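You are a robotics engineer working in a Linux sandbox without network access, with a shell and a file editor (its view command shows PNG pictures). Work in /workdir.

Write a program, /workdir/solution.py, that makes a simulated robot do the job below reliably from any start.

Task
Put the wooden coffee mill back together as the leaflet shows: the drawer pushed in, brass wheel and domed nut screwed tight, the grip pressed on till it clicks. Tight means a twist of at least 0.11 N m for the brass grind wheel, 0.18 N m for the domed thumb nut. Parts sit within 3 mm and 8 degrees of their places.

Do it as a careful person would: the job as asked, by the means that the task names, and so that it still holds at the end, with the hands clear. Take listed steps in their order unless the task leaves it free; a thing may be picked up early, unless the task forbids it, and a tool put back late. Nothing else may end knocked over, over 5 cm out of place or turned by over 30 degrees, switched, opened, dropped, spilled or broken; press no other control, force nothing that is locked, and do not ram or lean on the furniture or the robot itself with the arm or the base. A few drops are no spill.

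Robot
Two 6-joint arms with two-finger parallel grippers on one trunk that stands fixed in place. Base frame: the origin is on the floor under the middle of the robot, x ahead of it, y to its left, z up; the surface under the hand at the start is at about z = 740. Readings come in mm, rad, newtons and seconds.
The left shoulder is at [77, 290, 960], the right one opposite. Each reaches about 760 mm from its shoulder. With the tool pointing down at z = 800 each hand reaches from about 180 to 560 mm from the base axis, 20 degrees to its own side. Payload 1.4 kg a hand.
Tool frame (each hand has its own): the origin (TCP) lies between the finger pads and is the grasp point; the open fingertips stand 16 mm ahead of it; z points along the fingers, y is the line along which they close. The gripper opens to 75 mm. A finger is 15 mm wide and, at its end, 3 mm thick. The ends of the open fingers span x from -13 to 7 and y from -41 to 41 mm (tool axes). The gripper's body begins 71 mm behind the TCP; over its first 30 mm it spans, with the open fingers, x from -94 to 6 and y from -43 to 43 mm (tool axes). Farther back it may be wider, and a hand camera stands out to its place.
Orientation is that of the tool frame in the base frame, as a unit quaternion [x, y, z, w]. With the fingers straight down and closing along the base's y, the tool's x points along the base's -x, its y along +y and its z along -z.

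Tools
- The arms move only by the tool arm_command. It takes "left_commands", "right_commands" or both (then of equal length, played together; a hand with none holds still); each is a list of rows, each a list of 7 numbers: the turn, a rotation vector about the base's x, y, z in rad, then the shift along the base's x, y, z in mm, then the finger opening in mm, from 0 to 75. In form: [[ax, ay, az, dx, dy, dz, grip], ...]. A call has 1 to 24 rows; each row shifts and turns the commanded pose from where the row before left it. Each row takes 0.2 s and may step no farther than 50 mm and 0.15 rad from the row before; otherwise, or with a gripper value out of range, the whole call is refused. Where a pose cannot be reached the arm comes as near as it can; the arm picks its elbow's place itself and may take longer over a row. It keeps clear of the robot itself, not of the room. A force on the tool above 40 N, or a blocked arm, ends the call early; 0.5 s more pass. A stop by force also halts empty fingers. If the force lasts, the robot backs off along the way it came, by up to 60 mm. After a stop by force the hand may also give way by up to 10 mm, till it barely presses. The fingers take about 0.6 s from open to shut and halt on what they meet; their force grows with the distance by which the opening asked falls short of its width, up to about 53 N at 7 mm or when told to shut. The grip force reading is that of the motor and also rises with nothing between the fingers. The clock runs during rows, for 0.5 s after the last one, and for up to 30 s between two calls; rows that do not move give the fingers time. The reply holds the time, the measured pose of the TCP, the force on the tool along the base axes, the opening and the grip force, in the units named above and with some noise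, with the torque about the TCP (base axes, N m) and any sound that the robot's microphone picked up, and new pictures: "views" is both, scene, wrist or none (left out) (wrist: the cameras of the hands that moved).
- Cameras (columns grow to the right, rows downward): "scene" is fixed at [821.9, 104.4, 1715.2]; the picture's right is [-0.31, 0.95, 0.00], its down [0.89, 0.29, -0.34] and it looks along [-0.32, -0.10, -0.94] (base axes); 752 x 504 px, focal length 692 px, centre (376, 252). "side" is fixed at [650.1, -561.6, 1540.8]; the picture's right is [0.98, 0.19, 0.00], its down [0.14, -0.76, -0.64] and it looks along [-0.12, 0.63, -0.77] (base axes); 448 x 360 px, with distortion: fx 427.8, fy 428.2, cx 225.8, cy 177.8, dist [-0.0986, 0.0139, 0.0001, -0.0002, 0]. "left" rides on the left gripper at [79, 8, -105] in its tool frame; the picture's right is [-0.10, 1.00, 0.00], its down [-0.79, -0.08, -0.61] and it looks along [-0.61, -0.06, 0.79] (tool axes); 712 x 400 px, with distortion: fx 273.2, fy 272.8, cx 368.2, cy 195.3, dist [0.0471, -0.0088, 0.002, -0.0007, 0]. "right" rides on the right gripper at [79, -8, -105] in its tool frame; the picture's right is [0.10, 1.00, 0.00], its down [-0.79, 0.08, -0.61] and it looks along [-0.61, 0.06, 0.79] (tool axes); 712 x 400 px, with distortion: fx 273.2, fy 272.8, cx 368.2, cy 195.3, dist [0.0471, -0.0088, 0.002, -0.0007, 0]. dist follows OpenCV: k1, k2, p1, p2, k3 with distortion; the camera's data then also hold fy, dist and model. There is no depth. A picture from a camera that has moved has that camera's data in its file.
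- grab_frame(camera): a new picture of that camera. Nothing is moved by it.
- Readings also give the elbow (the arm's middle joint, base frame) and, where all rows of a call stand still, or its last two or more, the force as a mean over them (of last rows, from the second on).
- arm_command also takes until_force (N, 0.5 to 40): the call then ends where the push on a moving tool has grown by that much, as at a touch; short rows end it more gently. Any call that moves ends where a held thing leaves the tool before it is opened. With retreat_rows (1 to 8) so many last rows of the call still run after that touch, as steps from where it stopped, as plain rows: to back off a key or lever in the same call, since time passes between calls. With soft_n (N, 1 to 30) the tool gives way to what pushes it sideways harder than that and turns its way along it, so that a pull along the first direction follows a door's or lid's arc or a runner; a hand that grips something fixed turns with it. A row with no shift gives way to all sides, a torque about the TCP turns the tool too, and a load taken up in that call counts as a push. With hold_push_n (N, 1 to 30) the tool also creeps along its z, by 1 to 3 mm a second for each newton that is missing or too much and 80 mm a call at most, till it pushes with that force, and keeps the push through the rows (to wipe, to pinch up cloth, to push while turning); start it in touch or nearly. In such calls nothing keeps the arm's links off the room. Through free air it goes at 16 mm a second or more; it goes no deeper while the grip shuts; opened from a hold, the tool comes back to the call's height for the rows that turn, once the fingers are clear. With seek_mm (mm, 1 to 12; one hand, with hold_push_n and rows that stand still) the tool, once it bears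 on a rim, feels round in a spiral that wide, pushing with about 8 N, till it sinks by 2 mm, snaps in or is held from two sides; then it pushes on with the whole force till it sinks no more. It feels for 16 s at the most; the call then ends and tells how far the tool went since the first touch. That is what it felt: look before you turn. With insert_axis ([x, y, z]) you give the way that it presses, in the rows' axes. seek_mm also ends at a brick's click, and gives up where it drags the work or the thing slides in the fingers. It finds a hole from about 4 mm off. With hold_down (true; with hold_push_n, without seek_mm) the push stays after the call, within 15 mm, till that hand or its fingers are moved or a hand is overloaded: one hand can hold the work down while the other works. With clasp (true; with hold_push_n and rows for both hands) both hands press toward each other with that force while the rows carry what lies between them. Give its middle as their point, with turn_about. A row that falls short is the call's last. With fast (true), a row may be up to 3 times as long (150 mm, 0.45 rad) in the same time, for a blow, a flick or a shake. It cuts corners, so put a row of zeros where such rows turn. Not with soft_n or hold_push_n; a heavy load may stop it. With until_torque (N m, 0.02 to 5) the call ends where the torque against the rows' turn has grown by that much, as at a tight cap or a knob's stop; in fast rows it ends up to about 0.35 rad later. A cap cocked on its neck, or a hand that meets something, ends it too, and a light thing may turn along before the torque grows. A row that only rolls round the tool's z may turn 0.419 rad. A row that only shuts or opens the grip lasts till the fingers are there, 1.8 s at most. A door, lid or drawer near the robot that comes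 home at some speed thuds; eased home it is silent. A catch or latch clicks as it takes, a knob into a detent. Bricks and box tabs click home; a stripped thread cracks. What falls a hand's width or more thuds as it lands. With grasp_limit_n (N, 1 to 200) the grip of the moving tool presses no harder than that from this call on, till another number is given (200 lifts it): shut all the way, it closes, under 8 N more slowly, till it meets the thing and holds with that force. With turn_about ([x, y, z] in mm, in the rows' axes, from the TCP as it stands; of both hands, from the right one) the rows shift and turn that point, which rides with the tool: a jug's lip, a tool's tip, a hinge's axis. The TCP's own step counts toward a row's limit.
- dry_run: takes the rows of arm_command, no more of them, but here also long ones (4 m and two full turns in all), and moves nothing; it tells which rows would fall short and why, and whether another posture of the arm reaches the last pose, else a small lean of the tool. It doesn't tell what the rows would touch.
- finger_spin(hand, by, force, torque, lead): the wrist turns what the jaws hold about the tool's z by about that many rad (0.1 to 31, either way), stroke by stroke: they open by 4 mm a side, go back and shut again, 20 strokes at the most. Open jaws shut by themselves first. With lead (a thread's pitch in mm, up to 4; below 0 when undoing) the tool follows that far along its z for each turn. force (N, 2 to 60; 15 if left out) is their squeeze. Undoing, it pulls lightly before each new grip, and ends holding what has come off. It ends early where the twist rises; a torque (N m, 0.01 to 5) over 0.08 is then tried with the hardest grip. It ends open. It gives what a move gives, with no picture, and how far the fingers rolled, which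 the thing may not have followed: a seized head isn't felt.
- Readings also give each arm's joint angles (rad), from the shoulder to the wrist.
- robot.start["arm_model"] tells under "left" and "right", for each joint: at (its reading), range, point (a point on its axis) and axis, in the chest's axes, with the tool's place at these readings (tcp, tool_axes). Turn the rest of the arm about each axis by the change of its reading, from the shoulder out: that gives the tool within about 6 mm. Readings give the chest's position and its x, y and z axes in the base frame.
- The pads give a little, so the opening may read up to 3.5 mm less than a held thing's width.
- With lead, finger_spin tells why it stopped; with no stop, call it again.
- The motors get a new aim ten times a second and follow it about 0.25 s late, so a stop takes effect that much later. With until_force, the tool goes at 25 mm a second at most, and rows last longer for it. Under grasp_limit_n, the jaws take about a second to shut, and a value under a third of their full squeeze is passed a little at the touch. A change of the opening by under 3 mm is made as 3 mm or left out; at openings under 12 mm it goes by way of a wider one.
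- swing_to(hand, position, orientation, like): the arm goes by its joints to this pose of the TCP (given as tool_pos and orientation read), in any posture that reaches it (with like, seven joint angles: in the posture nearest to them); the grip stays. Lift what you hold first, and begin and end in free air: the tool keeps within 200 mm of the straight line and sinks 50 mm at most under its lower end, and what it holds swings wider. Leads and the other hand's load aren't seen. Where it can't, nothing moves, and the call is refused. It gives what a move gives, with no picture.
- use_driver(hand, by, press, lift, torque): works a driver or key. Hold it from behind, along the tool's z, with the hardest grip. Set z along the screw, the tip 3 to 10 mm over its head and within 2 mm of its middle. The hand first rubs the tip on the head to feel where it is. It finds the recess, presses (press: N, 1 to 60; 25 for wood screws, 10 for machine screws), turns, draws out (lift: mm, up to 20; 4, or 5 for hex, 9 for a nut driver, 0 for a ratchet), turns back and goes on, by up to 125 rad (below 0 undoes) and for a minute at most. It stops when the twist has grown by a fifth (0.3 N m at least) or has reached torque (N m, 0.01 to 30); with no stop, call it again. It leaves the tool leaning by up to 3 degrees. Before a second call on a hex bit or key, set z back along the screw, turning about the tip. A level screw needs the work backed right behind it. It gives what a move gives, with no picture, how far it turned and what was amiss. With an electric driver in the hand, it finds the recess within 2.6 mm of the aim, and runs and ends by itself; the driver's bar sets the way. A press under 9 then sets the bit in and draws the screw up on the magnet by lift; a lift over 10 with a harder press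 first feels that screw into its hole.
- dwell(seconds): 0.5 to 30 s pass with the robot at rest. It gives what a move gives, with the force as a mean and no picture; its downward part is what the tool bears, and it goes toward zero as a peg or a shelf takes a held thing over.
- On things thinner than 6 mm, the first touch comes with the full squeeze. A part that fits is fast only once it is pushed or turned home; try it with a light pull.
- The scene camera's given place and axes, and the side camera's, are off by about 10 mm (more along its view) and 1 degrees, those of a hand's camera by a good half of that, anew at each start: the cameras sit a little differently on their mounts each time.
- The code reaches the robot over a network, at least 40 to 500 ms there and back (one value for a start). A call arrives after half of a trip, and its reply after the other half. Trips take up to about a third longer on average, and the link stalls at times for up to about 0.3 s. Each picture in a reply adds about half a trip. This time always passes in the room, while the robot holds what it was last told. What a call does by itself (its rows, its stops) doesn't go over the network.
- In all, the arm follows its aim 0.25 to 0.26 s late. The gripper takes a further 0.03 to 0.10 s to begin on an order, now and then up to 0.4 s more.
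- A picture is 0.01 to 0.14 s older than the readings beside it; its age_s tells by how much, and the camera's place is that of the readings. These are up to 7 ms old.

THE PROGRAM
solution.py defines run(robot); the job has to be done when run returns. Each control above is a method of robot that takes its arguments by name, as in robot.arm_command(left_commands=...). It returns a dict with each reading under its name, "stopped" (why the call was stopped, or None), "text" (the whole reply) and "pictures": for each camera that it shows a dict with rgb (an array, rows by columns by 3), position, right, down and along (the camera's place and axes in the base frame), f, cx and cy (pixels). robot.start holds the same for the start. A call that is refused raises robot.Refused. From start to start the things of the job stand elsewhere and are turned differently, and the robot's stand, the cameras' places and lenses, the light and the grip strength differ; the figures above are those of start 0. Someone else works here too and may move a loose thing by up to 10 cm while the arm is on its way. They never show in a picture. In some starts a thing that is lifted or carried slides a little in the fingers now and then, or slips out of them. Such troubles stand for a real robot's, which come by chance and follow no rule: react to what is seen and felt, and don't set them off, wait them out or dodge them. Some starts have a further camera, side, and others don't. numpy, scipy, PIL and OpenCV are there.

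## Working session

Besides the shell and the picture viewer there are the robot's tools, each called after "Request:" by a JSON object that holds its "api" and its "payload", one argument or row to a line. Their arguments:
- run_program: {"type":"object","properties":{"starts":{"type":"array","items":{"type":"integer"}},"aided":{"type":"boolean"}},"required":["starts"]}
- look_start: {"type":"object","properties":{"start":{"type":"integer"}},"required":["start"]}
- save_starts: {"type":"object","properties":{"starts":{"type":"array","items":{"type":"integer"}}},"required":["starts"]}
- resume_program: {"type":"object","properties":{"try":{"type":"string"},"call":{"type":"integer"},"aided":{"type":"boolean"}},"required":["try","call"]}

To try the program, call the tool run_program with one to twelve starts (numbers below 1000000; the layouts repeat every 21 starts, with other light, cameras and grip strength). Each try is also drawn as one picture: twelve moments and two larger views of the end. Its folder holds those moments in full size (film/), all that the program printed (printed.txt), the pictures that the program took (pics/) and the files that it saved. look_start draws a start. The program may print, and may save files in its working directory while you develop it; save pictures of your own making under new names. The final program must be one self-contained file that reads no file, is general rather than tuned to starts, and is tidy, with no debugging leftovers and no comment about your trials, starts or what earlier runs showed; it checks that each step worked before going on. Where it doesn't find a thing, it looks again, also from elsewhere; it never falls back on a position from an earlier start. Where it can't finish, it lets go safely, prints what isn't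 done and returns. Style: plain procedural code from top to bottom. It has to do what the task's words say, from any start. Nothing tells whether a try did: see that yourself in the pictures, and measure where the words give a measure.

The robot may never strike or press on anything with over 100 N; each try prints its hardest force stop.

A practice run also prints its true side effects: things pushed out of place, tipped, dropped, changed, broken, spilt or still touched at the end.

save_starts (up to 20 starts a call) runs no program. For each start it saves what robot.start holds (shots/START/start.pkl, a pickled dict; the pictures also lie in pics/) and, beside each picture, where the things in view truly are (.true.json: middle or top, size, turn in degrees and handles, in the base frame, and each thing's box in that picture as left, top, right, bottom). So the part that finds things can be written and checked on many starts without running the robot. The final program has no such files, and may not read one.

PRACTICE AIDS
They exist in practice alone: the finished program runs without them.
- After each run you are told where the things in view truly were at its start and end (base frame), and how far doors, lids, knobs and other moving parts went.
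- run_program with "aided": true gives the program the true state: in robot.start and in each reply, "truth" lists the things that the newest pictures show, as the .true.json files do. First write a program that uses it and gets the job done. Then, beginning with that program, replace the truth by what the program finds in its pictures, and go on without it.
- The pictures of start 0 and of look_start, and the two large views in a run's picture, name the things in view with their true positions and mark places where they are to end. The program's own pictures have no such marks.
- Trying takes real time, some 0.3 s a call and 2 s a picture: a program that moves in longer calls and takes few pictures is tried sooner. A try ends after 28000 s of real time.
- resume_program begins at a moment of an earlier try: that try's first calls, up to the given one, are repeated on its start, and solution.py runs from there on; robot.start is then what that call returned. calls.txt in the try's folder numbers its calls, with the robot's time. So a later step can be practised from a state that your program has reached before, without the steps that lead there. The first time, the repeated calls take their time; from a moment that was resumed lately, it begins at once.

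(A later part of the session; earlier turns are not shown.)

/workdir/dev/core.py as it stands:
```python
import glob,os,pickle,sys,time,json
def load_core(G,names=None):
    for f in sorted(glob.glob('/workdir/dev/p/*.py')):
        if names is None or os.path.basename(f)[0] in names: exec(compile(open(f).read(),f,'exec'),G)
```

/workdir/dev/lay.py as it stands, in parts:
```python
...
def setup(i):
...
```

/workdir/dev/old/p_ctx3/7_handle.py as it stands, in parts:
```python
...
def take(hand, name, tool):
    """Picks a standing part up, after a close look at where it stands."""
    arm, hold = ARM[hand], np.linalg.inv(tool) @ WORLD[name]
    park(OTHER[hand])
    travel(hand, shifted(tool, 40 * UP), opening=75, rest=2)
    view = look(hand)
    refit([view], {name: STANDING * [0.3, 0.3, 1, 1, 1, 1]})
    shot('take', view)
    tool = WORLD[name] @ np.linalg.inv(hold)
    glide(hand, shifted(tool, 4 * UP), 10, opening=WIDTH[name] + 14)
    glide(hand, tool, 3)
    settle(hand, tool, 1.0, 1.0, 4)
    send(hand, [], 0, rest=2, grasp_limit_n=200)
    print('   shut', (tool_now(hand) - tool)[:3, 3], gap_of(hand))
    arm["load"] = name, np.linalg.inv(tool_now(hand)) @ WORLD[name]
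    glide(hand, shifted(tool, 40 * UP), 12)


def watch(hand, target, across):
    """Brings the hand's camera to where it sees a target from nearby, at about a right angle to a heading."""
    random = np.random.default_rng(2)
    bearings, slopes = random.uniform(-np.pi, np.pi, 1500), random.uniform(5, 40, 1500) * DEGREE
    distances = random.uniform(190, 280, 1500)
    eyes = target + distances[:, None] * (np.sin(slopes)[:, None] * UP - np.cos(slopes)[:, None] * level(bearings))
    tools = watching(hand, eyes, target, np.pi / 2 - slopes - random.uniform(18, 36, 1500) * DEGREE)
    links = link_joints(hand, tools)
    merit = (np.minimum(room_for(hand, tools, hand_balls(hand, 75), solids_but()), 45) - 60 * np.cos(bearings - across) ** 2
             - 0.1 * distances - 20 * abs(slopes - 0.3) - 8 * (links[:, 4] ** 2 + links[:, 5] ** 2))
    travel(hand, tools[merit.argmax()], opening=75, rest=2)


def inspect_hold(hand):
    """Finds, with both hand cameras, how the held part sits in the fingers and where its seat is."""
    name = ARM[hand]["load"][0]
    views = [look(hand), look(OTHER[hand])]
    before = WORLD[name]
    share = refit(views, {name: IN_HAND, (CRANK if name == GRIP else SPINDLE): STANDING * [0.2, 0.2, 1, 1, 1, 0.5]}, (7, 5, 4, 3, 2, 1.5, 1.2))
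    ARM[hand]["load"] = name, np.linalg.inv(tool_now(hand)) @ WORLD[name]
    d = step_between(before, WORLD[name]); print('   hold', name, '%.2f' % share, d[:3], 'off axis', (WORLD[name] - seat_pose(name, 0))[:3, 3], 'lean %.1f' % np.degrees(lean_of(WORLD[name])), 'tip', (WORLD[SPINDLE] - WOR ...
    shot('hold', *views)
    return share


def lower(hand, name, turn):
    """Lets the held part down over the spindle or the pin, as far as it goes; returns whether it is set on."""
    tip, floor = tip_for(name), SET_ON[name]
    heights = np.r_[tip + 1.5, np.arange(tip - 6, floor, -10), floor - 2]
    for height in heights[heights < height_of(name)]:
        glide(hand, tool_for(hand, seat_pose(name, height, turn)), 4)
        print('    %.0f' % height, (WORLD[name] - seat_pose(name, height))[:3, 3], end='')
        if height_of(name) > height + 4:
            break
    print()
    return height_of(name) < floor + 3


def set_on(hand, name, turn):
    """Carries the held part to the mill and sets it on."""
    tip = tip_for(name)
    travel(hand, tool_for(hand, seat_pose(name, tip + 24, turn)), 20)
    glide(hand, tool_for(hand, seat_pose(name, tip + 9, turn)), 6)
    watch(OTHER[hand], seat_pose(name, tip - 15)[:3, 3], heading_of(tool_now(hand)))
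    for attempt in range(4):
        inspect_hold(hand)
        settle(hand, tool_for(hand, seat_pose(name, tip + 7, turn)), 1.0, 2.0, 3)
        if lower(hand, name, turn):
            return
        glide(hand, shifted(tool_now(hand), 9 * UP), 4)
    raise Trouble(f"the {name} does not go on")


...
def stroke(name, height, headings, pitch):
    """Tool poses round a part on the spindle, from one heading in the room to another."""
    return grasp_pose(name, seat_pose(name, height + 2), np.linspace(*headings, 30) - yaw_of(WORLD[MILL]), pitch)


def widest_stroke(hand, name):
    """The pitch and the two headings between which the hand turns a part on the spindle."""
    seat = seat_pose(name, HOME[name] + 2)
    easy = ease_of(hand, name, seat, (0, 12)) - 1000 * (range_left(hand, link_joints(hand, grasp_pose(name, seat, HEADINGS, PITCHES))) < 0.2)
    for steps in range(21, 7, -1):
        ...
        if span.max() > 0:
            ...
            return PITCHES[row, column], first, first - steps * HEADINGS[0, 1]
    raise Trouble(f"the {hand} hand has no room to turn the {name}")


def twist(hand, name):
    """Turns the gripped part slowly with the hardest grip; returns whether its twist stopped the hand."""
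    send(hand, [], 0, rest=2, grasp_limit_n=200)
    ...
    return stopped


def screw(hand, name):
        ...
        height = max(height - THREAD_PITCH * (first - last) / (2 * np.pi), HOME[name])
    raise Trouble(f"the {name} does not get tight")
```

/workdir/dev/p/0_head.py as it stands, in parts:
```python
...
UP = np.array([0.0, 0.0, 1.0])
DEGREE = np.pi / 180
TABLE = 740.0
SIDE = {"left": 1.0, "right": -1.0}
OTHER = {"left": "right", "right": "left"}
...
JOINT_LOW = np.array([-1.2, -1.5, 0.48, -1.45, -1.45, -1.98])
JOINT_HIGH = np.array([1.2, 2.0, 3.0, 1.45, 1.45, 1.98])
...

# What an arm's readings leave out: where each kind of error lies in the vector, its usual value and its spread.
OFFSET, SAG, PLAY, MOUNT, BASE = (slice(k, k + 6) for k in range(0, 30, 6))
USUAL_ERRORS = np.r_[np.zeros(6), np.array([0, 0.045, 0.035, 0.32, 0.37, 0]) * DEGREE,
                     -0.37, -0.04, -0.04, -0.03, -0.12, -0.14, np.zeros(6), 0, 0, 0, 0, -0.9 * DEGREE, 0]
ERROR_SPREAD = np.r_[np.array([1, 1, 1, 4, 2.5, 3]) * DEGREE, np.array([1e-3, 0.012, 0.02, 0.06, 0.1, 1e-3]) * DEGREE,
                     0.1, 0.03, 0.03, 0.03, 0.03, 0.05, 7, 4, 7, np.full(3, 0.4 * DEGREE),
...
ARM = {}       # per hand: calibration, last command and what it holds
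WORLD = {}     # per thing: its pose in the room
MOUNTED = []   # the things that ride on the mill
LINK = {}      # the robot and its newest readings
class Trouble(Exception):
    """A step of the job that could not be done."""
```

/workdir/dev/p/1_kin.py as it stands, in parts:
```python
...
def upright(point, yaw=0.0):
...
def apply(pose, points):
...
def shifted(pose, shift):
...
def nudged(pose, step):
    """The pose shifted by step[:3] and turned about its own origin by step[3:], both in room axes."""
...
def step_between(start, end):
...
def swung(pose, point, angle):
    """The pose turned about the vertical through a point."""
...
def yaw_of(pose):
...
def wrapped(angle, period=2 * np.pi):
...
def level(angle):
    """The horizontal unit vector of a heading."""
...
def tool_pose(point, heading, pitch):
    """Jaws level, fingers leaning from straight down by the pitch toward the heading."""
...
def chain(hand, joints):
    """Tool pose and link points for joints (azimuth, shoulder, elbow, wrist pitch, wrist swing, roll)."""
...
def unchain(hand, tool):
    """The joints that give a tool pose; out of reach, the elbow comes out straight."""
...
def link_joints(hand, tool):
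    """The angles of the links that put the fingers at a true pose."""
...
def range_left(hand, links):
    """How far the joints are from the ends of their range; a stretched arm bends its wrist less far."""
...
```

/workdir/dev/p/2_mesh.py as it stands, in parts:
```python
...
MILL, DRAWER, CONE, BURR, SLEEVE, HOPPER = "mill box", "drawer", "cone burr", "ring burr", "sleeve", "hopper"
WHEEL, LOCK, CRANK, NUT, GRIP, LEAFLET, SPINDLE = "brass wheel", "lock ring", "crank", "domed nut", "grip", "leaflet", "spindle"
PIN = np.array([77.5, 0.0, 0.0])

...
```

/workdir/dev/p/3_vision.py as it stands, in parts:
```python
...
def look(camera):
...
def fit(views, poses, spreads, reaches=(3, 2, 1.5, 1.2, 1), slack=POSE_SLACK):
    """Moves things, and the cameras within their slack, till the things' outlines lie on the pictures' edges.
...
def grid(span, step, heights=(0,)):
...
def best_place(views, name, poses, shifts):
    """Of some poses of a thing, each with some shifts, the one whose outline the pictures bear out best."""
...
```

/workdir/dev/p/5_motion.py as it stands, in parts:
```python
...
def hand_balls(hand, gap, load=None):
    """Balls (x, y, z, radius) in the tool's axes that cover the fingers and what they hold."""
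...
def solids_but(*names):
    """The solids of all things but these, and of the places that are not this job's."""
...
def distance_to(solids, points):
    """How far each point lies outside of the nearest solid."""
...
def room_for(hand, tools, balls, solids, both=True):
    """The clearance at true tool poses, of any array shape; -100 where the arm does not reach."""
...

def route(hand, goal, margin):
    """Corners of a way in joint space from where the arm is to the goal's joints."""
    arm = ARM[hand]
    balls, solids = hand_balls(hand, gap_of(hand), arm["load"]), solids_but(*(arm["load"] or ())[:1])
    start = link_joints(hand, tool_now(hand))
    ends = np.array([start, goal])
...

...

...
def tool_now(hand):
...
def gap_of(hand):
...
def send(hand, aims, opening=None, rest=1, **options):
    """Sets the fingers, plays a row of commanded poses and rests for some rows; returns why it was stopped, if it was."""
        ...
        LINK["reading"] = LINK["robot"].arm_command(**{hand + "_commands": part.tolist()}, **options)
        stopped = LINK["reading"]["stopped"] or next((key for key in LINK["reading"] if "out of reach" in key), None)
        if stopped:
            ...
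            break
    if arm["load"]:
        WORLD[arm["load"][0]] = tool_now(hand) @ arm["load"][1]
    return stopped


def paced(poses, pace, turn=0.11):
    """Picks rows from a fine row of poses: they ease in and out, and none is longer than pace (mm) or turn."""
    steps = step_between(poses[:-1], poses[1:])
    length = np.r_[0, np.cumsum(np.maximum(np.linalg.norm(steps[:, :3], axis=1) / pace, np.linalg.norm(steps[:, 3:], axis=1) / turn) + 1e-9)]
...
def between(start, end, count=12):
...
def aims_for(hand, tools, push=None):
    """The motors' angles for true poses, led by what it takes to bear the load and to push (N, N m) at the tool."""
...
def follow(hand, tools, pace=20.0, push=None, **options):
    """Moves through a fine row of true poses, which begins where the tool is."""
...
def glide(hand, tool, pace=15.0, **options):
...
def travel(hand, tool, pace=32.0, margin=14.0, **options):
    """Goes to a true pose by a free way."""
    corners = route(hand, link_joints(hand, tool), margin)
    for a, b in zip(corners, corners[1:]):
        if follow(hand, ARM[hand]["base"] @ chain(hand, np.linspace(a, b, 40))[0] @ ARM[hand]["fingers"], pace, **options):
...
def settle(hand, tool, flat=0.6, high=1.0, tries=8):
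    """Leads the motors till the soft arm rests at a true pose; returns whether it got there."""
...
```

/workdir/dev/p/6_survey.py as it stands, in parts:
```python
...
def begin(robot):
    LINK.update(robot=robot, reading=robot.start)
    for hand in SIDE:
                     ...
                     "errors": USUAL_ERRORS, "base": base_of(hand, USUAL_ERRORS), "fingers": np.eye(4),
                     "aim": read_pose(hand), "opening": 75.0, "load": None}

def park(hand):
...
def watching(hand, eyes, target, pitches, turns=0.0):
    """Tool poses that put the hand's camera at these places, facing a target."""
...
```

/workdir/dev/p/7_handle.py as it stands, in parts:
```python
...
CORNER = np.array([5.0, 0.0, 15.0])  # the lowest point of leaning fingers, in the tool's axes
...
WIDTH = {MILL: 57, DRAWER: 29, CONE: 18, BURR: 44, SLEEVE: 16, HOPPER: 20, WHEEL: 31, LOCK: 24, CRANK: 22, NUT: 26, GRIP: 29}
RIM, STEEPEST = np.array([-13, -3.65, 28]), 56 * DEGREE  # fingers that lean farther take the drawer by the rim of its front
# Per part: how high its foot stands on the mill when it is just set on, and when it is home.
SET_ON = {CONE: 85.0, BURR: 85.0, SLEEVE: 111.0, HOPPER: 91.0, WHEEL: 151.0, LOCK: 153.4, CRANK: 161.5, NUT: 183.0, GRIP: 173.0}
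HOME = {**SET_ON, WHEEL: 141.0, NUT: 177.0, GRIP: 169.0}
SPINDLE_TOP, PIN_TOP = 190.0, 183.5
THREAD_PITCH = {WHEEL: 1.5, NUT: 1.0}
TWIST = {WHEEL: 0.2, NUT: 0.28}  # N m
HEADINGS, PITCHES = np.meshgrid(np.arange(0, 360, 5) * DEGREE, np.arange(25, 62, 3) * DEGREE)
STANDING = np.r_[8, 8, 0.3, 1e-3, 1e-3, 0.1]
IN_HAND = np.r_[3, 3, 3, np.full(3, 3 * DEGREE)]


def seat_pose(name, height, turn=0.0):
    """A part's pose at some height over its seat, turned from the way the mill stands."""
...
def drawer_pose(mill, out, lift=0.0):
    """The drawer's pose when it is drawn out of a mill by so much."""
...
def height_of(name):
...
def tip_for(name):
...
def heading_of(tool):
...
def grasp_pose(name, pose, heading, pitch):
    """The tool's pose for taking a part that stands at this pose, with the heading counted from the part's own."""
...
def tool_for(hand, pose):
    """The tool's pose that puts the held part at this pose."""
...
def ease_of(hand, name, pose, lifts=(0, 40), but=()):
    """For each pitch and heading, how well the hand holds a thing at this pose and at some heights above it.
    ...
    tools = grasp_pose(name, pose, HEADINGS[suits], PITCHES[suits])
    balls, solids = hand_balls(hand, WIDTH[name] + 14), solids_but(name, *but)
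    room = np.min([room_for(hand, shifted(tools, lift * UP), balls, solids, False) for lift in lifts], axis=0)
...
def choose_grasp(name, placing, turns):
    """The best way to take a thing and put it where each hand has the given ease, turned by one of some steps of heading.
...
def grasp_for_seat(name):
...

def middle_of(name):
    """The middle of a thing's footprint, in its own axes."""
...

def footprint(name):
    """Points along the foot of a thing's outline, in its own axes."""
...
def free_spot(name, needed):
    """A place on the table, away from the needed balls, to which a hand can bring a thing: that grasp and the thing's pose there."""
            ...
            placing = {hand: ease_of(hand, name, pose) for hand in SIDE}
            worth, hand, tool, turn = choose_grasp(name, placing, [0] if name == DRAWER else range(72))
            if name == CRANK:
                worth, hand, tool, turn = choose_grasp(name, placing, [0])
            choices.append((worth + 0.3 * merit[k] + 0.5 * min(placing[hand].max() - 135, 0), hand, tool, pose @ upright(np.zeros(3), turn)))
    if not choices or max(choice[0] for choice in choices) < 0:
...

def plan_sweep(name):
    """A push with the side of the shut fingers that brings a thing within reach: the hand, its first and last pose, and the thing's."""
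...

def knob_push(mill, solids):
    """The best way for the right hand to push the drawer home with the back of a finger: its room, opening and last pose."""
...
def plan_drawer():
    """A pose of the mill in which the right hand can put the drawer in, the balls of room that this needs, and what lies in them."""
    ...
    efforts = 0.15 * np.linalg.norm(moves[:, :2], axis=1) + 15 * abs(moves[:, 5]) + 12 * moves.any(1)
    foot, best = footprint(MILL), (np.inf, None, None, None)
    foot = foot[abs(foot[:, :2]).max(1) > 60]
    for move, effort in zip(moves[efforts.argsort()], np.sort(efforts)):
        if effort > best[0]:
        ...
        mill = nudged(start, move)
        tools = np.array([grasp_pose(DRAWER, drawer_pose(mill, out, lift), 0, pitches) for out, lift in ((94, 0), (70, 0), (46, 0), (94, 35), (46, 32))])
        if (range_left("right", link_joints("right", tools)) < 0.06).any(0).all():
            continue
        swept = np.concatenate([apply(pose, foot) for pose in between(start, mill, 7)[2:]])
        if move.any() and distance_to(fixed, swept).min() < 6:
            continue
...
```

```bash
cd /workdir/dev; python3 - <<'EOF'
import re
s=open('p/7_handle.py').read()
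a=s.index('def middle_of'); b=s.index('def footprint'); s=s[:a]+s[b:]
a=s.index('def plan_sweep'); b=s.index('def knob_push'); s=s[:a]+s[b:]
s=s.replace('''            worth, hand, tool, turn = choose_grasp(name, placing, [0] if name == DRAWER else range(72))
            if name == CRANK:
                worth, hand, tool, turn = choose_grasp(name, placing, [0])
''','''            worth, hand, tool, turn = choose_grasp(name, placing, range(72) if name in ROUND else [0])
''')
s=s.replace('''SPINDLE_TOP, PIN_TOP = 190.0, 183.5
''','''SPINDLE_TOP, PIN_TOP, GRIP_HEIGHT = 190.0, 183.5, 37.2
''')
open('p/7_handle.py','w').write(s)
s=open('p/2_mesh.py').read()
s=s.replace('''PIN = np.array''','''PARTS = [DRAWER, CONE, BURR, SLEEVE, HOPPER, WHEEL, LOCK, CRANK, NUT, GRIP]  # in the leaflet's order
ROUND = [CONE, BURR, SLEEVE, WHEEL, LOCK, NUT, GRIP, SPINDLE]
PIN = np.array''')
open('p/2_mesh.py','w').write(s)

s=open('p/5_motion.py').read()
s=s.replace('''def route(hand, goal, margin):
    """Corners of a way in joint space from where the arm is to the goal's joints."""
    arm = ARM[hand]
    balls, solids = hand_balls(hand, gap_of(hand), arm["load"]), solids_but(*(arm["load"] or ())[:1])
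''','''def route(hand, goal, margin, gap):
    """Corners of a way in joint space from where the arm is to the goal's joints."""
    arm = ARM[hand]
    balls, solids = hand_balls(hand, gap, arm["load"]), solids_but(*(arm["load"] or ())[:1])
''')
s=s.replace('''    corners = route(hand, link_joints(hand, tool), margin)
''','''    corners = route(hand, link_joints(hand, tool), margin, options.get("opening", gap_of(hand)))
''')
s=s.replace('''        stopped = LINK["reading"]["stopped"] or next''','''        LINK["heard"] += str(LINK["reading"].get("heard", ""))
        stopped = LINK["reading"]["stopped"] or next''')
s=s.replace('''    if arm["load"]:
        WORLD[arm["load"][0]] = tool_now(hand) @ arm["load"][1]
    return stopped
''','''    if arm["load"]:
        name, hold = arm["load"]
        WORLD[name] = tool_now(hand) @ hold
        if gap_of(hand) < 0.3 * arm["held"]:
            arm["load"] = None
            raise Trouble(f"the {name} slipped out of the fingers")
    return stopped
''')
open('p/5_motion.py','w').write(s)
s=open('p/6_survey.py').read()
s=s.replace('LINK.update(robot=robot, reading=robot.start)','LINK.update(robot=robot, reading=robot.start, heard="")')
s=s.replace('"opening": 75.0, "load": None}','"opening": 75.0, "load": None, "held": 0.0}')
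open('p/6_survey.py','w').write(s)
s=open('p/0_head.py').read()
s=s.replace('readings\n\n\n\nclass','readings\n\n\nclass')
open('p/0_head.py','w').write(s)
EOF
cat > p/8_act.py <<'EOF'
# ---------------------------------------------------------------- taking and putting down

def note_pose(name, pose):
    """Notes where a thing is; what is mounted goes along with the mill."""
    change = pose @ np.linalg.inv(WORLD[name])
    for rider in [name] + MOUNTED * (name == MILL):
        WORLD[rider] = change @ WORLD[rider]


def refit(views, spreads, reaches=(7, 5, 4, 3, 2, 1.5, 1.2)):
    """Updates the poses of some things from pictures, if enough of each outline is found; returns whether it was."""
    spreads = {name: spread * [1, 1, 1, 1, 1, 0.01 if name in ROUND else 1] for name, spread in spreads.items()}
    poses, quality, _ = fit(views, {name: WORLD[name] for name in spreads}, spreads, reaches)
    if min(share for share, _ in quality.values()) < LEAST_SHARE:
        return False
    for name, pose in poses.items():
        note_pose(name, pose)
    return True


def confirm(views, name):
    """Makes sure by pictures that a thing stands on the table, within a finger's width of where it should."""
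    note_pose(name, upright([*WORLD[name][:2, 3], TABLE], yaw_of(WORLD[name])))
    note_pose(name, best_place(views, name, [WORLD[name]], grid(10.5, 1.5))[0])
    if not refit(views, {name: STANDING * [0.3, 0.3, 1, 1, 1, 1]}):
        raise Trouble(f"the {name} is not where it was")


def width_for(name, tool):
    return RIM_WIDTH if name == DRAWER and -tool[2, 2] < np.cos(STEEPEST) else WIDTH[name]


def shut_on(hand, name, width):
    send(hand, [], 0, rest=2, grasp_limit_n=200)
    if not max(width - 6, 3) < gap_of(hand) < width + 2:
        raise Trouble(f"the fingers have missed the {name}")


def take(hand, name, tool):
    """Picks a standing part up, after a close look at where it stands."""
    hold, width = np.linalg.inv(tool) @ WORLD[name], width_for(name, tool)
    travel(hand, shifted(tool, 40 * UP), opening=width + 14, rest=2)
    confirm([look(hand)], name)
    tool = WORLD[name] @ np.linalg.inv(hold)
    glide(hand, shifted(tool, 4 * UP), 10)
    glide(hand, tool, 3)
    if not settle(hand, tool, 1.0, 1.0, 4) and np.linalg.norm(step_between(tool_now(hand), tool)[:3]) > 4:
        raise Trouble(f"the fingers do not get down to the {name}")
    shut_on(hand, name, width)
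    ARM[hand].update(load=(name, np.linalg.inv(tool_now(hand)) @ WORLD[name]), held=gap_of(hand))
    glide(hand, shifted(tool, 40 * UP), 12)


def let_go(hand, lift):
    """Opens the fingers and lifts them clear of what they held."""
    ARM[hand]["load"] = None
    send(hand, [], max(gap_of(hand), ARM[hand]["held"]) + 12)
    glide(hand, shifted(tool_now(hand), lift * UP), 14)


def put_down(hand, pose):
    """Stands the held part on the table."""
    name = ARM[hand]["load"][0]
    travel(hand, tool_for(hand, shifted(pose, 40 * UP)), 20)
    glide(hand, tool_for(hand, shifted(pose, 7 * UP)), 8)
    glide(hand, tool_for(hand, shifted(pose, -1.5 * UP)), 3)
    let_go(hand, 40)
    confirm([look(hand)], name)


def move_aside(name, needed):
    hand, tool, pose = free_spot(name, needed)
    take(hand, name, tool)
    put_down(hand, pose)
    park(hand)


def shift_mill(goal):
    """Takes the mill by its collar and slides it over the table to a new pose."""
    choices = []
    for hand in SIDE:
        tools = np.array([grasp_pose(MILL, pose, HEADINGS[PITCHES > 46 * DEGREE], PITCHES[PITCHES > 46 * DEGREE]) for pose in (WORLD[MILL], goal)])
        room = np.min([room_for(hand, shifted(tools, lift * UP), hand_balls(hand, 72), solids_but(MILL, *MOUNTED), False) for lift in (0, 30)], axis=(0, 1))
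        merit = np.minimum(room, 25) - 8 * (link_joints(hand, tools)[..., 4:] ** 2).sum((0, 2)) + 75 * tools[0, :, 2, 0] - 1000 * (room < 3)
        choices.append((merit.max(), hand, tools[0, merit.argmax()]))
    merit, hand, tool = max(choices, key=lambda choice: choice[0])
    if merit < -500:
        raise Trouble("no hand can slide the mill")
    hold = np.linalg.inv(tool) @ WORLD[MILL]
    travel(hand, shifted(tool, 25 * UP - 45 * level(heading_of(tool))), opening=75, rest=2)
    confirm([look(hand)], MILL)
    tool = WORLD[MILL] @ np.linalg.inv(hold)
    glide(hand, shifted(tool, 12 * UP))
    glide(hand, tool, 3)
    settle(hand, tool, 1.0, 0.8, 4)
    shut_on(hand, MILL, WIDTH[MILL])
    hold = np.linalg.inv(tool_now(hand)) @ WORLD[MILL]
    follow(hand, between(tool_now(hand), goal @ np.linalg.inv(hold)), 5, push=np.r_[2 * UP, 0, 0, 0])
    settle(hand, goal @ np.linalg.inv(hold), 2.0, 4.0, 2)
    glide(hand, tool_now(hand))
    note_pose(MILL, tool_now(hand) @ hold)
    glide(hand, shifted(tool_now(hand), 12 * UP), 5, opening=75)
    glide(hand, shifted(tool_now(hand), 18 * UP - 45 * level(heading_of(tool_now(hand)))), rest=2)
    confirm([look(hand)], MILL)
    park(hand)


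# ---------------------------------------------------------------- the drawer

def drawn_out():
    return (np.linalg.inv(WORLD[DRAWER]) @ drawer_pose(WORLD[MILL], 0))[1, 3]


def inspect_drawer():
    """Finds with the right hand's camera where the mill is, and the drawer in the fingers."""
    view = look("right")
    if not (refit([view], {MILL: STANDING * [0.3, 0.3, 1, 1, 1, 0.3]}) and refit([view], {DRAWER: IN_HAND})):
        raise Trouble("the drawer and its slot are not seen")
    ARM["right"]["load"] = DRAWER, np.linalg.inv(tool_now("right")) @ WORLD[DRAWER]


def insert_drawer():
    """Takes the drawer with the right hand, rests its back on the mill's foot and slides it half way in."""
    pitches = PITCHES[PITCHES[:, 0] < STEEPEST, 0]
    tools = np.array([grasp_pose(DRAWER, drawer_pose(WORLD[MILL], out, lift), 0, pitches) for out, lift in DRAWER_WAY])
    room = room_for("right", tools, hand_balls("right", WIDTH[DRAWER] + 12), solids_but(DRAWER), False).min(0)
    ease = np.minimum(ease_of("right", DRAWER, WORLD[DRAWER])[:len(pitches), 0], 100 + 3 * np.minimum(room, 12) - 1000 * (room < 0))
    if ease.max() < 0:
        raise Trouble("there is no room to put the drawer in")
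    take("right", DRAWER, grasp_pose(DRAWER, WORLD[DRAWER], 0, pitches[ease.argmax()]))
    travel("right", tool_for("right", drawer_pose(WORLD[MILL], 98, 35)), 20)
    for _ in range(3):
        glide("right", tool_for("right", drawer_pose(WORLD[MILL], 96, 12)), 6, rest=2)
        inspect_drawer()
        settle("right", tool_for("right", drawer_pose(WORLD[MILL], 90, 7)), 0.8, 2.0, 4)
        for out in (88, 78, 62, 46):
            glide("right", tool_for("right", drawer_pose(WORLD[MILL], out, -1)), 4)
            if drawn_out() > out + 7:
                break
        inspect_drawer()
        if drawn_out() < 54:
            let_go("right", 32)
            MOUNTED.append(DRAWER)
            return
        glide("right", tool_for("right", drawer_pose(WORLD[MILL], 96, 1)), 6)
    raise Trouble("the drawer does not go into its slot")


def push_drawer_home():
    """Pushes the knob with the back of a finger till the drawer is flush."""
    for beyond in (8, 13, 18):
        room, gap, tool = knob_push(WORLD[MILL], solids_but(DRAWER))
        if room < 0:
            raise Trouble("there is no room to push the drawer home")
        outward = -WORLD[MILL][:3, 1]
        start = shifted(tool, (drawn_out() + 9) * outward)
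        travel("right", shifted(start, 30 * UP), opening=gap, grasp_limit_n=10)
        glide("right", start, 6)
        settle("right", start, 1.5, 2.0, 3)
        glide("right", shifted(tool, -beyond * outward), 4)
        glide("right", shifted(tool, 14 * outward), 6)
        glide("right", shifted(tool, 14 * outward + 30 * UP), 10, rest=2)
        view = look("right")
        confirm([view], MILL)
        WORLD[DRAWER] = best_place([view], DRAWER, [drawer_pose(WORLD[MILL], 0)], np.arange(-1, 55, 0.5)[:, None] * -WORLD[MILL][:3, 1])[0]
        if drawn_out() < 1.8:
            return
    raise Trouble("the drawer does not go home")


# ---------------------------------------------------------------- setting parts on

def watch(hand, target, across):
    """Brings the hand's camera to where it sees a target from nearby, at about a right angle to a heading."""
    random = np.random.default_rng(2)
    bearings, slopes = random.uniform(-np.pi, np.pi, 1500), random.uniform(5, 40, 1500) * DEGREE
    distances = random.uniform(190, 280, 1500)
    eyes = target + distances[:, None] * (np.sin(slopes)[:, None] * UP - np.cos(slopes)[:, None] * level(bearings))
    tools = watching(hand, eyes, target, np.pi / 2 - slopes - random.uniform(18, 36, 1500) * DEGREE)
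    room = room_for(hand, tools, hand_balls(hand, 75), solids_but())
    merit = (np.minimum(room, 45) - 1000 * (room < 20) - 60 * np.cos(bearings - across) ** 2 - 0.1 * distances - 20 * abs(slopes - 0.3)
             - 8 * (link_joints(hand, tools)[:, 4:] ** 2).sum(1))
    if merit.max() < -500:
        raise Trouble(f"the {hand} hand finds no place to watch from")
    travel(hand, tools[merit.argmax()], opening=75, rest=2)


def inspect_hold(hand):
    """Finds, with both hand cameras, how the held part sits in the fingers and where its seat is."""
    name, views = ARM[hand]["load"][0], [look(hand), look(OTHER[hand])]
    if not refit(views, {MILL: STANDING * [0.3, 0.3, 1, 1, 1, 0.3]}):
        raise Trouble("the mill is not where it was")
    WORLD[name] = best_place(views, name, [WORLD[name]], grid(7.5, 1.5, np.arange(-9, 5, 1.5)))[0]
    if not refit(views, {name: IN_HAND, CRANK if name == GRIP else SPINDLE: STANDING * [0.2, 0.2, 1, 1, 1, 0.5]}, (5, 4, 3, 2, 1.5, 1.2)):
        raise Trouble(f"the {name} is not seen in the fingers")
    ARM[hand]["load"] = name, np.linalg.inv(tool_now(hand)) @ WORLD[name]


def lower(hand, name, turn):
    """Lets the held part down over the spindle or the pin, as far as it goes; returns whether it is set on."""
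    tip, floor = tip_for(name), SET_ON[name]
    heights = np.r_[tip + 1.5, np.arange(tip - 6, floor, -10), floor - 2]
    for height in heights[heights < height_of(name)]:
        glide(hand, tool_for(hand, seat_pose(name, height, turn)), 4)
        if height_of(name) > height + 4:
            break
    return height_of(name) < floor + 3


def set_on(hand, name, turn):
    """Carries the held part to the mill and sets it on, with the other hand's camera watching."""
    tip = tip_for(name)
    travel(hand, tool_for(hand, seat_pose(name, tip + 28, turn)), 20)
    glide(hand, tool_for(hand, seat_pose(name, tip + 13, turn)), 6)
    watch(OTHER[hand], seat_pose(name, tip - 15)[:3, 3], heading_of(tool_now(hand)))
    for _ in range(5):
        inspect_hold(hand)
        if height_of(name) > tip + 1:
            settle(hand, tool_for(hand, seat_pose(name, tip + 7, turn)), 1.0, 2.0, 3)
        if lower(hand, name, turn):
            return
        glide(hand, shifted(tool_now(hand), 9 * UP), 4)
    raise Trouble(f"the {name} does not go on")


def leave_on(hand, name):
    """Lets go of a part that is set on and looks how it sits; returns how far it is above its place."""
    let_go(hand, max(WORLD[MILL][2, 3] + 205 - apply(tool_now(hand), CORNER)[2], 28))
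    MOUNTED.append(name)
    return seated(name, [look(hand), look(OTHER[hand])])


def seated(name, views):
    """Finds a part on the spindle or the pin; returns how far it is above its place."""
    home = seat_pose(name, HOME[name], yaw_of(WORLD[name]) - yaw_of(WORLD[MILL]))
    WORLD[name] = best_place(views, name, [home], np.arange(-2, tip_for(name) - HOME[name] + 3)[:, None] * UP)[0]
    if not refit(views, {name: np.r_[1, 1, 2, DEGREE, DEGREE, 6 * DEGREE]}, (4, 3, 2, 1.5, 1.2)):
        raise Trouble(f"the {name} is not seen on the mill")
    return height_of(name) - HOME[name]


# ---------------------------------------------------------------- screwing and pressing

def stroke(name, height, headings, pitch):
    """Tool poses round a part on the spindle, from one heading in the room to another."""
    return grasp_pose(name, seat_pose(name, height + 2), np.linspace(*headings, 30) - yaw_of(WORLD[MILL]), pitch)


def widest_stroke(hand, name):
    """The pitch and the two headings between which the hand turns a part on the spindle."""
    seat = seat_pose(name, HOME[name] + 2)
    easy = ease_of(hand, name, seat, (0, 12)) - 1000 * (range_left(hand, link_joints(hand, grasp_pose(name, seat, HEADINGS, PITCHES))) < 0.2)
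    for steps in range(21, 7, -1):
        span = np.min([np.roll(easy, step, axis=1) for step in range(steps + 1)], axis=0) - 30 * PITCHES
        if span.max() > 0:
            row, column = np.unravel_index(span.argmax(), span.shape)
            first = wrapped(HEADINGS[row, column] + yaw_of(WORLD[MILL]))
            return PITCHES[row, column], first, first - steps * HEADINGS[0, 1]
    raise Trouble(f"the {hand} hand has no room to turn the {name}")


def twist(hand, name):
    """Turns the gripped part slowly with the hardest grip; returns whether its twist stopped the hand."""
    shut_on(hand, name, WIDTH[name])
    aims = [swung(ARM[hand]["aim"], WORLD[SPINDLE][:3, 3], -step * DEGREE) for step in range(1, 21)]
    return "torque" in str(send(hand, aims, until_torque=TWIST[name]))


def start_thread(hand):
    """Gives the held part its first turn on the thread, with a light push."""
    park(OTHER[hand])
    turning = np.array([swung(tool_now(hand), WORLD[SPINDLE][:3, 3], angle) for angle in np.linspace(0, -65 * DEGREE, 20)])
    follow(hand, turning, push=np.r_[-2 * UP, 0, 0, 0])
    MOUNTED.append(ARM[hand]["load"][0])
    ARM[hand]["load"] = None


def screw_down(hand, name, height):
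    """Runs a part down its thread with a grip that slips, and tightens it till it has stopped the hand twice in a row."""
    pitch, first, last = widest_stroke(hand, name)
    stops = 0
    for _ in range(45):
        follow(hand, stroke(name, height, (heading_of(tool_now(hand)), first), pitch), opening=WIDTH[name] + 12)
        near = height < HOME[name] + 2
        end = first - 20 * DEGREE if stops else last + 22 * DEGREE * near
        follow(hand, stroke(name, height, (first, end), pitch), opening=0, grasp_limit_n=9)
        stops = stops + 1 if near and twist(hand, name) else 0
        if stops == 2:
            return
        height = max(height - THREAD_PITCH[name] * (first - end) / (2 * np.pi), HOME[name])
    raise Trouble(f"the {name} does not get tight")


def press_grip():
    """Presses on the grip with shut fingers, harder and harder, till it clicks."""
    tools = tool_pose(WORLD[GRIP][:3, 3] * [1, 1, 0] + (WORLD[MILL][2, 3] + HOME[GRIP] + GRIP_HEIGHT + 2) * UP, HEADINGS, PITCHES - 15 * DEGREE) @ upright(-CORNER)
    choices = []
    for hand in SIDE:
        links, pressing = link_joints(hand, tools), aims_for(hand, tools, np.r_[-30 * UP, 0, 0, 0])
        room = room_for(hand, tools, hand_balls(hand, 0), solids_but(GRIP), False)
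        left = np.minimum(range_left(hand, links), np.minimum(pressing - JOINT_LOW, JOINT_HIGH - pressing).min(-1))
        merit = np.minimum(room, 15) + 100 * np.minimum(left, 0.25) - 40 * PITCHES - 30 * links[..., 4] ** 2 - 1000 * (room < 3)
        choices.append((merit.max(), hand, tools[np.unravel_index(merit.argmax(), merit.shape)]))
    _, hand, tool = max(choices, key=lambda choice: choice[0])
    park(OTHER[hand])
    travel(hand, shifted(tool, 25 * UP), opening=0, grasp_limit_n=10)
    glide(hand, shifted(tool, 5 * UP), 5)
    settle(hand, shifted(tool, 4 * UP), 0.8, 1.5, 3)
    glide(hand, tool, 3)
    LINK["heard"] = ""
    for force in (4, 9, 13, 16, 18, 20, 22, 24, 0):
        if not (force and clicked()):
            aims = np.linspace(unchain(hand, ARM[hand]["aim"]), aims_for(hand, tool, np.r_[-force * UP, 0, 0, 0]), 12)
            send(hand, paced(chain(hand, aims)[0], 6 if force else 15), rest=2)
    glide(hand, shifted(tool, 25 * UP))
    if not clicked():
        raise Trouble("the grip does not click")


def clicked():
    return "snap" in LINK["heard"] or "click" in LINK["heard"]


EOF
python3 - <<'EOF'
s=open('/workdir/dev/p/7_handle.py').read()
s=s.replace('''RIM, STEEPEST = np.array([-13, -3.65, 28]), 56 * DEGREE  # fingers that lean farther take the drawer by the rim of its front
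''','''RIM, RIM_WIDTH, STEEPEST = np.array([-13, -3.65, 28]), 7.3, 56 * DEGREE  # fingers that lean farther take the drawer by its front's rim
DRAWER_WAY = ((94, 0), (70, 0), (46, 0), (94, 35), (46, 32))  # how far out and how high the held drawer comes
''')
s=s.replace("for out, lift in ((94, 0), (70, 0), (46, 0), (94, 35), (46, 32))])","for out, lift in DRAWER_WAY])")
s=s.replace('''IN_HAND = np.r_[3, 3, 3, np.full(3, 3 * DEGREE)]
''','''IN_HAND = np.r_[3, 3, 3, np.full(3, 3 * DEGREE)]
LEAST_SHARE = 0.3
''')
s=s.replace("balls, solids = hand_balls(hand, WIDTH[name] + 14), solids_but(name, *but)","balls, solids = hand_balls(hand, WIDTH[name] + 14), solids_but(name, *but)")
open('/workdir/dev/p/7_handle.py','w').write(s)
EOF
grep -h "STOP" /workdir/runs/02[678]_start1/printed.txt | sort | uniq -c | head
```

```text
      1    [326] STOP stopped in row 17 (left hand): the torque grew by the amount asked; the commanded pose is now the measured one
      1    [523] STOP stopped in row 18 (left hand): the torque grew by the amount asked; the commanded pose is now the measured one
```

```bash
cd /workdir/dev; python3 - <<'EOF'
s=open('p/8_act.py').read()
a=s.index('def note_pose'); b=s.index('def refit'); note=s[a:b]; s=s[:a]+s[b:]
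open('p/8_act.py','w').write(s)
s=open('p/7_handle.py').read()
s=s.replace('def seat_pose',note+'def seat_pose',1)
s=s.replace('''    foot, best = footprint(MILL), (np.inf, None, None, None)
    foot = foot[abs(foot[:, :2]).max(1) > 60]
''','''    best = (np.inf, None, None, None)
''')
s=s.replace('''        swept = np.concatenate([apply(pose, foot) for pose in between(start, mill, 7)[2:]])
''','''        swept = swept_by_mill(mill)
''')
s=s.replace('''def knob_push''','''def swept_by_mill(goal):
    """Points that the mill's foot, and the knob of a drawer that is in, pass on the way to a new pose."""
    foot = footprint(MILL)
    foot = np.r_[foot[abs(foot[:, :2]).max(1) > 60], np.array([[-10, -74, 25], [10, -74, 25]])[:2 * (DRAWER in MOUNTED)]]
    return np.concatenate([apply(pose, foot) for pose in between(WORLD[MILL], goal, 7)[2:]])


def knob_push''')
s+='''

def ease_in_turn(name, mill):
    """How well a part can be taken and set on when its turn has come, with the mill at some pose."""
    known = dict(WORLD)
    note_pose(MILL, mill)
    for earlier in PARTS[1:PARTS.index(name)]:
        WORLD[earlier] = seat_pose(earlier, HOME[earlier])
    ease = grasp_for_seat(name)[0]
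    WORLD.update(known)
    return ease


def plan_rest(first):
    """A pose of the mill, near its first one, in which even the hardest part is easy to take and to set on."""
    now, away = WORLD[MILL], step_between(first, WORLD[MILL])
    moves = np.array([[x, y, 0, 0, 0, turn * DEGREE] for x, y, _ in grid(30, 15) if np.hypot(x, y) < 35 for turn in (0, -16, 16)])
    efforts = 4 + 0.1 * np.linalg.norm(moves[:, :2], axis=1) + 8 * abs(moves[:, 5])
    choices = [(0, now)] * bool(np.hypot(*away[:2]) < 40 and abs(away[5]) < 22 * DEGREE)
    choices += [(efforts[k], nudged(first, moves[k])) for k in efforts.argsort()]
    eases, best = dict.fromkeys(PARTS[1:], 0), (-np.inf, now)
    for effort, mill in choices:
        if effort and distance_to(solids_but(MILL, *MOUNTED), swept_by_mill(mill)).min() < 5:
            continue
        merit = 118 - effort
        for name in sorted(eases, key=eases.get):
            if merit > best[0]:
                eases[name] = ease_in_turn(name, mill)
                merit = min(merit, eases[name] - effort)
        if merit > best[0]:
            best = (merit, mill)
    return best[1]


'''
open('p/7_handle.py','w').write(s)
EOF
cat > p/A_job.py <<'EOF'
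# ---------------------------------------------------------------- the job

def bring_mill_to(goal):
    move = step_between(WORLD[MILL], goal)
    if np.hypot(*move[:2]) > 3 or abs(move[5]) > 2 * DEGREE:
        shift_mill(goal)


def fit_drawer():
    """Makes room before the slot, puts the drawer in and pushes it home."""
    if DRAWER not in MOUNTED:
        goal, needed, in_the_way = plan_drawer()
        for name in in_the_way:
            move_aside(name, needed)
        bring_mill_to(goal)
        insert_drawer()
    push_drawer_home()


def fit_part(name):
    """Sets a part on the mill, and screws or presses it home if it is of that kind."""
    if name not in MOUNTED:
        ease, hand, tool, turn = grasp_for_seat(name)
        if ease < 0:
            raise Trouble(f"no hand can take the {name}")
        take(hand, name, tool)
        set_on(hand, name, turn + CRANK_LEAD * (name == CRANK))
        if name in TWIST:
            start_thread(hand)
            screw_down(hand, name, SET_ON[name] - 1.5)
            watch(OTHER[hand], seat_pose(name, HOME[name])[:3, 3], heading_of(tool_now(hand)))
        if leave_on(hand, name) > 3 + 2 * (name == GRIP):
            raise Trouble(f"the {name} has not gone down to its place")
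    if name == GRIP:
        press_grip()


def withdraw():
    """Lets go of whatever is held, where it is safe, and parks both arms."""
    for hand in SIDE:
        park(hand)


def attempt(step, *args):
    """Does a step of the job, and tries it again from a fresh look if it goes wrong."""
    for left in range(2, -1, -1):
        try:
            review()
            step(*args)
            withdraw()
            return
        except Trouble as trouble:
            print("Trouble:", trouble)
            withdraw()
            if not left:
                raise


EOF
sed -i 's/^LEAST_SHARE = 0.3/LEAST_SHARE = 0.3\nCRANK_LEAD = 4 * DEGREE  # the nut drags the crank round by about so much/' p/7_handle.py
python3 - <<'EOF'
s=open('/workdir/dev/p/8_act.py').read()
s=s.replace('''    MOUNTED.append(ARM[hand]["load"][0])
    ARM[hand]["load"] = None
''','''    ARM[hand]["load"] = None
''')
open('/workdir/dev/p/8_act.py','w').write(s)
EOF
cat > t20.py <<'EOF'
from lay import *
for i in map(int,sys.argv[1:]) if sys.argv[1:] else range(20):
    setup(i); WORLD[SPINDLE]=WORLD[MILL]; MOUNTED[:]=[SPINDLE]; t=time.time(); out='%2d '%i; first=WORLD[MILL]
    try:
        mill,needed,way=plan_drawer(); d=step_between(WORLD[MILL],mill); out+='move %s %.0f'%(d[:2],np.degrees(d[5]))
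        for n in way:
            h,tool,P=free_spot(n,needed); out+=' | %s %s %s->%s %.0f'%(n,h,WORLD[n][:2,3],P[:2,3],np.degrees(yaw_of(P))); WORLD[n]=P
        note_pose(MILL,mill); WORLD[DRAWER]=drawer_pose(mill,0); MOUNTED.append(DRAWER); t1=time.time()
        rest=plan_rest(first); d=step_between(first,rest); out+=' | rest %s %.0f %s (%.0fs)'%(d[:2],np.degrees(d[5]),'same' if rest is WORLD[MILL] or np.allclose(rest,mill) else '',time.time()-t1)
        out+=' '+str(np.array([ease_in_turn(n,rest) for n in PARTS[1:]]).astype(int))
    except Trouble as e: out+=str(e)
    print(out,'%.0fs'%(time.time()-t),flush=True)
EOF
(python3 t20.py 0 1 2 3 4 5 6 7 8 9 > /tmp/a.txt 2>&1 &  python3 t20.py 10 11 12 13 14 15 16 17 18 19 > /tmp/b.txt 2>&1; wait); cat /tmp/a.txt /tmp/b.txt
```

```text
 0 move [0. 0.] -48 | drawer right [ 739.1 -109.1]->[ 640. -240.] 20 | rest [-15.  15.] 0  (34s) [130 113 128 120 123 107 128 116 141] 49s
 1 move [0. 0.] -40 | rest [0. 0.] 0  (18s) [130 112 128 120 126 116 128 126 136] 30s
 2 move [0. 0.] 0 | rest [0. 0.] -0 same (17s) [130 113 128 120 127 117 129 106 140] 21s
 3 move [0. 0.] -48 | drawer right [ 746.3 -102.4]->[ 680. -200.] 20 | rest [0. 0.] 0  (17s) [123 114 127 120 125 117 129 123 139] 34s
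 4 move [0. 0.] -24 | rest [0. 0.] 0  (14s) [114 113 127 119 127 117 129 126 139] 24s
 5 move [-30.  15.] 0 | rest [-30.  15.] 0 same (4s) [129 113 128 123 126 117 129 126 141] 19s
 6 move [  0. -15.] -32 | rest [0. 0.] 0  (16s) [124 112 128 119 127 117 127 126 140] 25s
 7 move [0. 0.] -32 | rest [0. 0.] 0  (13s) [130 114 128 118 126 117 129 125 140] 23s
 8 move [0. 0.] -32 | rest [0. 0.] 0  (17s) [130 114 129 118 127 117 128 126 140] 29s
 9 move [0. 0.] -32 | rest [-15.   0.] 0  (33s) [121 112 128 122 126 117 128 124 139] 42s
10 move [0. 0.] -40 | rest [0. 0.] 0  (23s) [128 112 128 119 127 117 128 126 141] 35s
11 move [0. 0.] -24 | rest [0. 0.] 0  (20s) [130 111 128 119 126 117 128 116 138] 29s
12 move [15.  0.] -16there is no free place for the drawer 7s
13 move [0. 0.] 0 | drawer right [ 756.3 -103. ]->[ 680. -180.] 20 | rest [ 0. -0.] 0 same (4s) [129 113 128 122 127 117 129 125 135] 19s
14 move [0. 0.] -16 | rest [0. 0.] 0  (15s) [120 114 128 123 127 117 129 115 132] 25s
15 move [0. 0.] -48 | rest [0. 0.] 0  (18s) [130 113 128 121 127 117 128 122 140] 29s
16 move [0. 0.] -8 | rest [ 0. -0.] -8 same (4s) [128 113 128 123 127 117 129 126 141] 15s
17 move [15.  0.] -8 | rest [15.  0.] -8 same (4s) [130 114 128 122 126 117 129 126 141] 12s
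18 move [15. 15.] -64 | rest [0. 0.] 0  (12s) [ 127  113  128  122  127  117  129 -729  140] 26s
19 move [0. 0.] -32 | cone burr right [571. -46.]->[680. -60.] 35 | rest [0. 0.] 0  (17s) [128 114 128 120 126 117 129 126 141] 30s
```

```bash
cd /workdir/dev; cat > t21.py <<'EOF'
from lay import *
setup(18); WORLD[SPINDLE]=WORLD[MILL]; MOUNTED[:]=[SPINDLE]; first=WORLD[MILL]; WORLD[DRAWER]=drawer_pose(first,0); MOUNTED.append(DRAWER)
print({n:WORLD[n][:2,3].round() for n in WORLD})
for nog in (0,1):
    if nog: del WORLD[GRIP]
    for x in (30,0,-30): print([int(ease_in_turn(NUT,nudged(first,np.array([x,y,0,0,0,0.])))) for y in (-30,-15,0,15,30)])
setup(12); WORLD[SPINDLE]=WORLD[MILL]; MOUNTED[:]=[SPINDLE]
print({n:(WORLD[n][:2,3].round(),round(np.degrees(yaw_of(WORLD[n])))) for n in WORLD})
for h in SIDE: print(ease_of(h,DRAWER,WORLD[DRAWER])[:,0])
print(ease_of('right',DRAWER,WORLD[DRAWER],but=(MILL,SPINDLE))[:,0])
print(ease_of('right',DRAWER,WORLD[DRAWER],but=list(WORLD))[:,0])
EOF
python3 t21.py; cat maps.py
```

```text
{'mill box': array([455.,   8.]), 'cone burr': array([606., -44.]), 'ring burr': array([ 450., -113.]), 'sleeve': array([ 534., -182.]), 'hopper': array([ 441., -228.]), 'lock ring': array([407., 204.]), 'crank': array([499., 152.]), 'drawer': array([499.,   3.]), 'brass wheel': array([431., 126.]), 'domed nut': array([705.,   9.]), 'grip': array([631.,  97.]), 'leaflet': array([261.,  -9.]), 'spindle': array([455.,   8.])}
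[-729, -729, -729, -729, -728]
[-729, -729, -729, -729, -729]
[-729, -729, -729, -729, -729]
[-729, -729, -729, -729, -728]
[-729, -729, -729, -729, -729]
[-729, -729, -729, -729, -729]
{'mill box': (array([444., -13.]), 94), 'cone burr': (array([567., -98.]), 100), 'ring burr': (array([ 464., -122.]), 87), 'sleeve': (array([ 417., -152.]), 98), 'hopper': (array([ 468., -238.]), 101), 'lock ring': (array([464., 184.]), 97), 'crank': (array([566.,  77.]), 100), 'drawer': (array([ 691., -175.]), -34), 'brass wheel': (array([414., 123.]), 63), 'domed nut': (array([680.,  53.]), 99), 'grip': (array([579., 238.]), 88), 'leaflet': (array([272.,  -6.]), 90), 'spindle': (array([444., -13.]), 94)}
[-1000. -1000. -1000. -1000. -1000. -1000. -1000. -1000. -1000. -1000. -1000. -1000. -1000.]
[-1000.  -1000.  -1000.  -1000.  -1000.  -1000.  -1000.  -1000.   -899.   -899.9  -903.1  -906.   -906.3]
[-1000.  -1000.  -1000.  -1000.  -1000.  -1000.  -1000.  -1000.   -899.   -899.9  -903.1  -906.   -906.3]
[-1000.  -1000.  -1000.  -1000.  -1000.  -1000.  -1000.  -1000.    135.1   133.9   129.6   128.9   118. ]
from lay import *
import tile as TL
def draw_map(title='',extra=None,S=0.8):
    W,H=int(760*S),int(620*S); im=np.full((H,W,3),235,np.uint8)
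    def px(p): return (int((380-p[1])*S),int((830-p[0])*S))
    for x in range(300,900,100): cv2.line(im,px((x,400)),px((x,-400)),(200,200,200),1)
    for y in range(-300,400,100): cv2.line(im,px((200,y)),px((900,y)),(200,200,200),1)
    for n,P in WORLD.items():
        for l,h,r in SOLIDS[n][:(2 if n==LEAFLET else 9)][(1 if n==LEAFLET else 0):]:
            Q=P@l
            if r>0: cv2.circle(im,px(Q[:2,3]),int(r*S),(0,0,0),1)
            else: cv2.polylines(im,[np.array([px(apply(Q,[a*h[0],b*h[1],0])) for a,b in((1,1),(1,-1),(-1,-1),(-1,1))])],True,(0,0,0),1)
        if n!=SPINDLE: cv2.putText(im,{CONE:'cone',BURR:'burr'}.get(n,n.split()[-1][:4] if n!=LOCK else 'lock'),px(P[:2,3]),0,0.4,(200,0,0),1)
    cv2.line(im,px(apply(WORLD[MILL],[0,-52,0])),px(apply(WORLD[MILL],[0,-180,0])),(0,0,255),1)
    if extra: extra(im,px)
    cv2.putText(im,title,(5,15),0,0.5,(0,100,0),2)
    return im
if __name__=='__main__':
    ims=[]
    for i in range(20):
        setup(i); ims.append(draw_map('%d mill %.0f %.0f yaw %.0f'%(i,*WORLD[MILL][:2,3],np.degrees(yaw_of(WORLD[MILL]))),S=0.62))
    TL.tile(ims,4,'/workdir/v/a.png')
```

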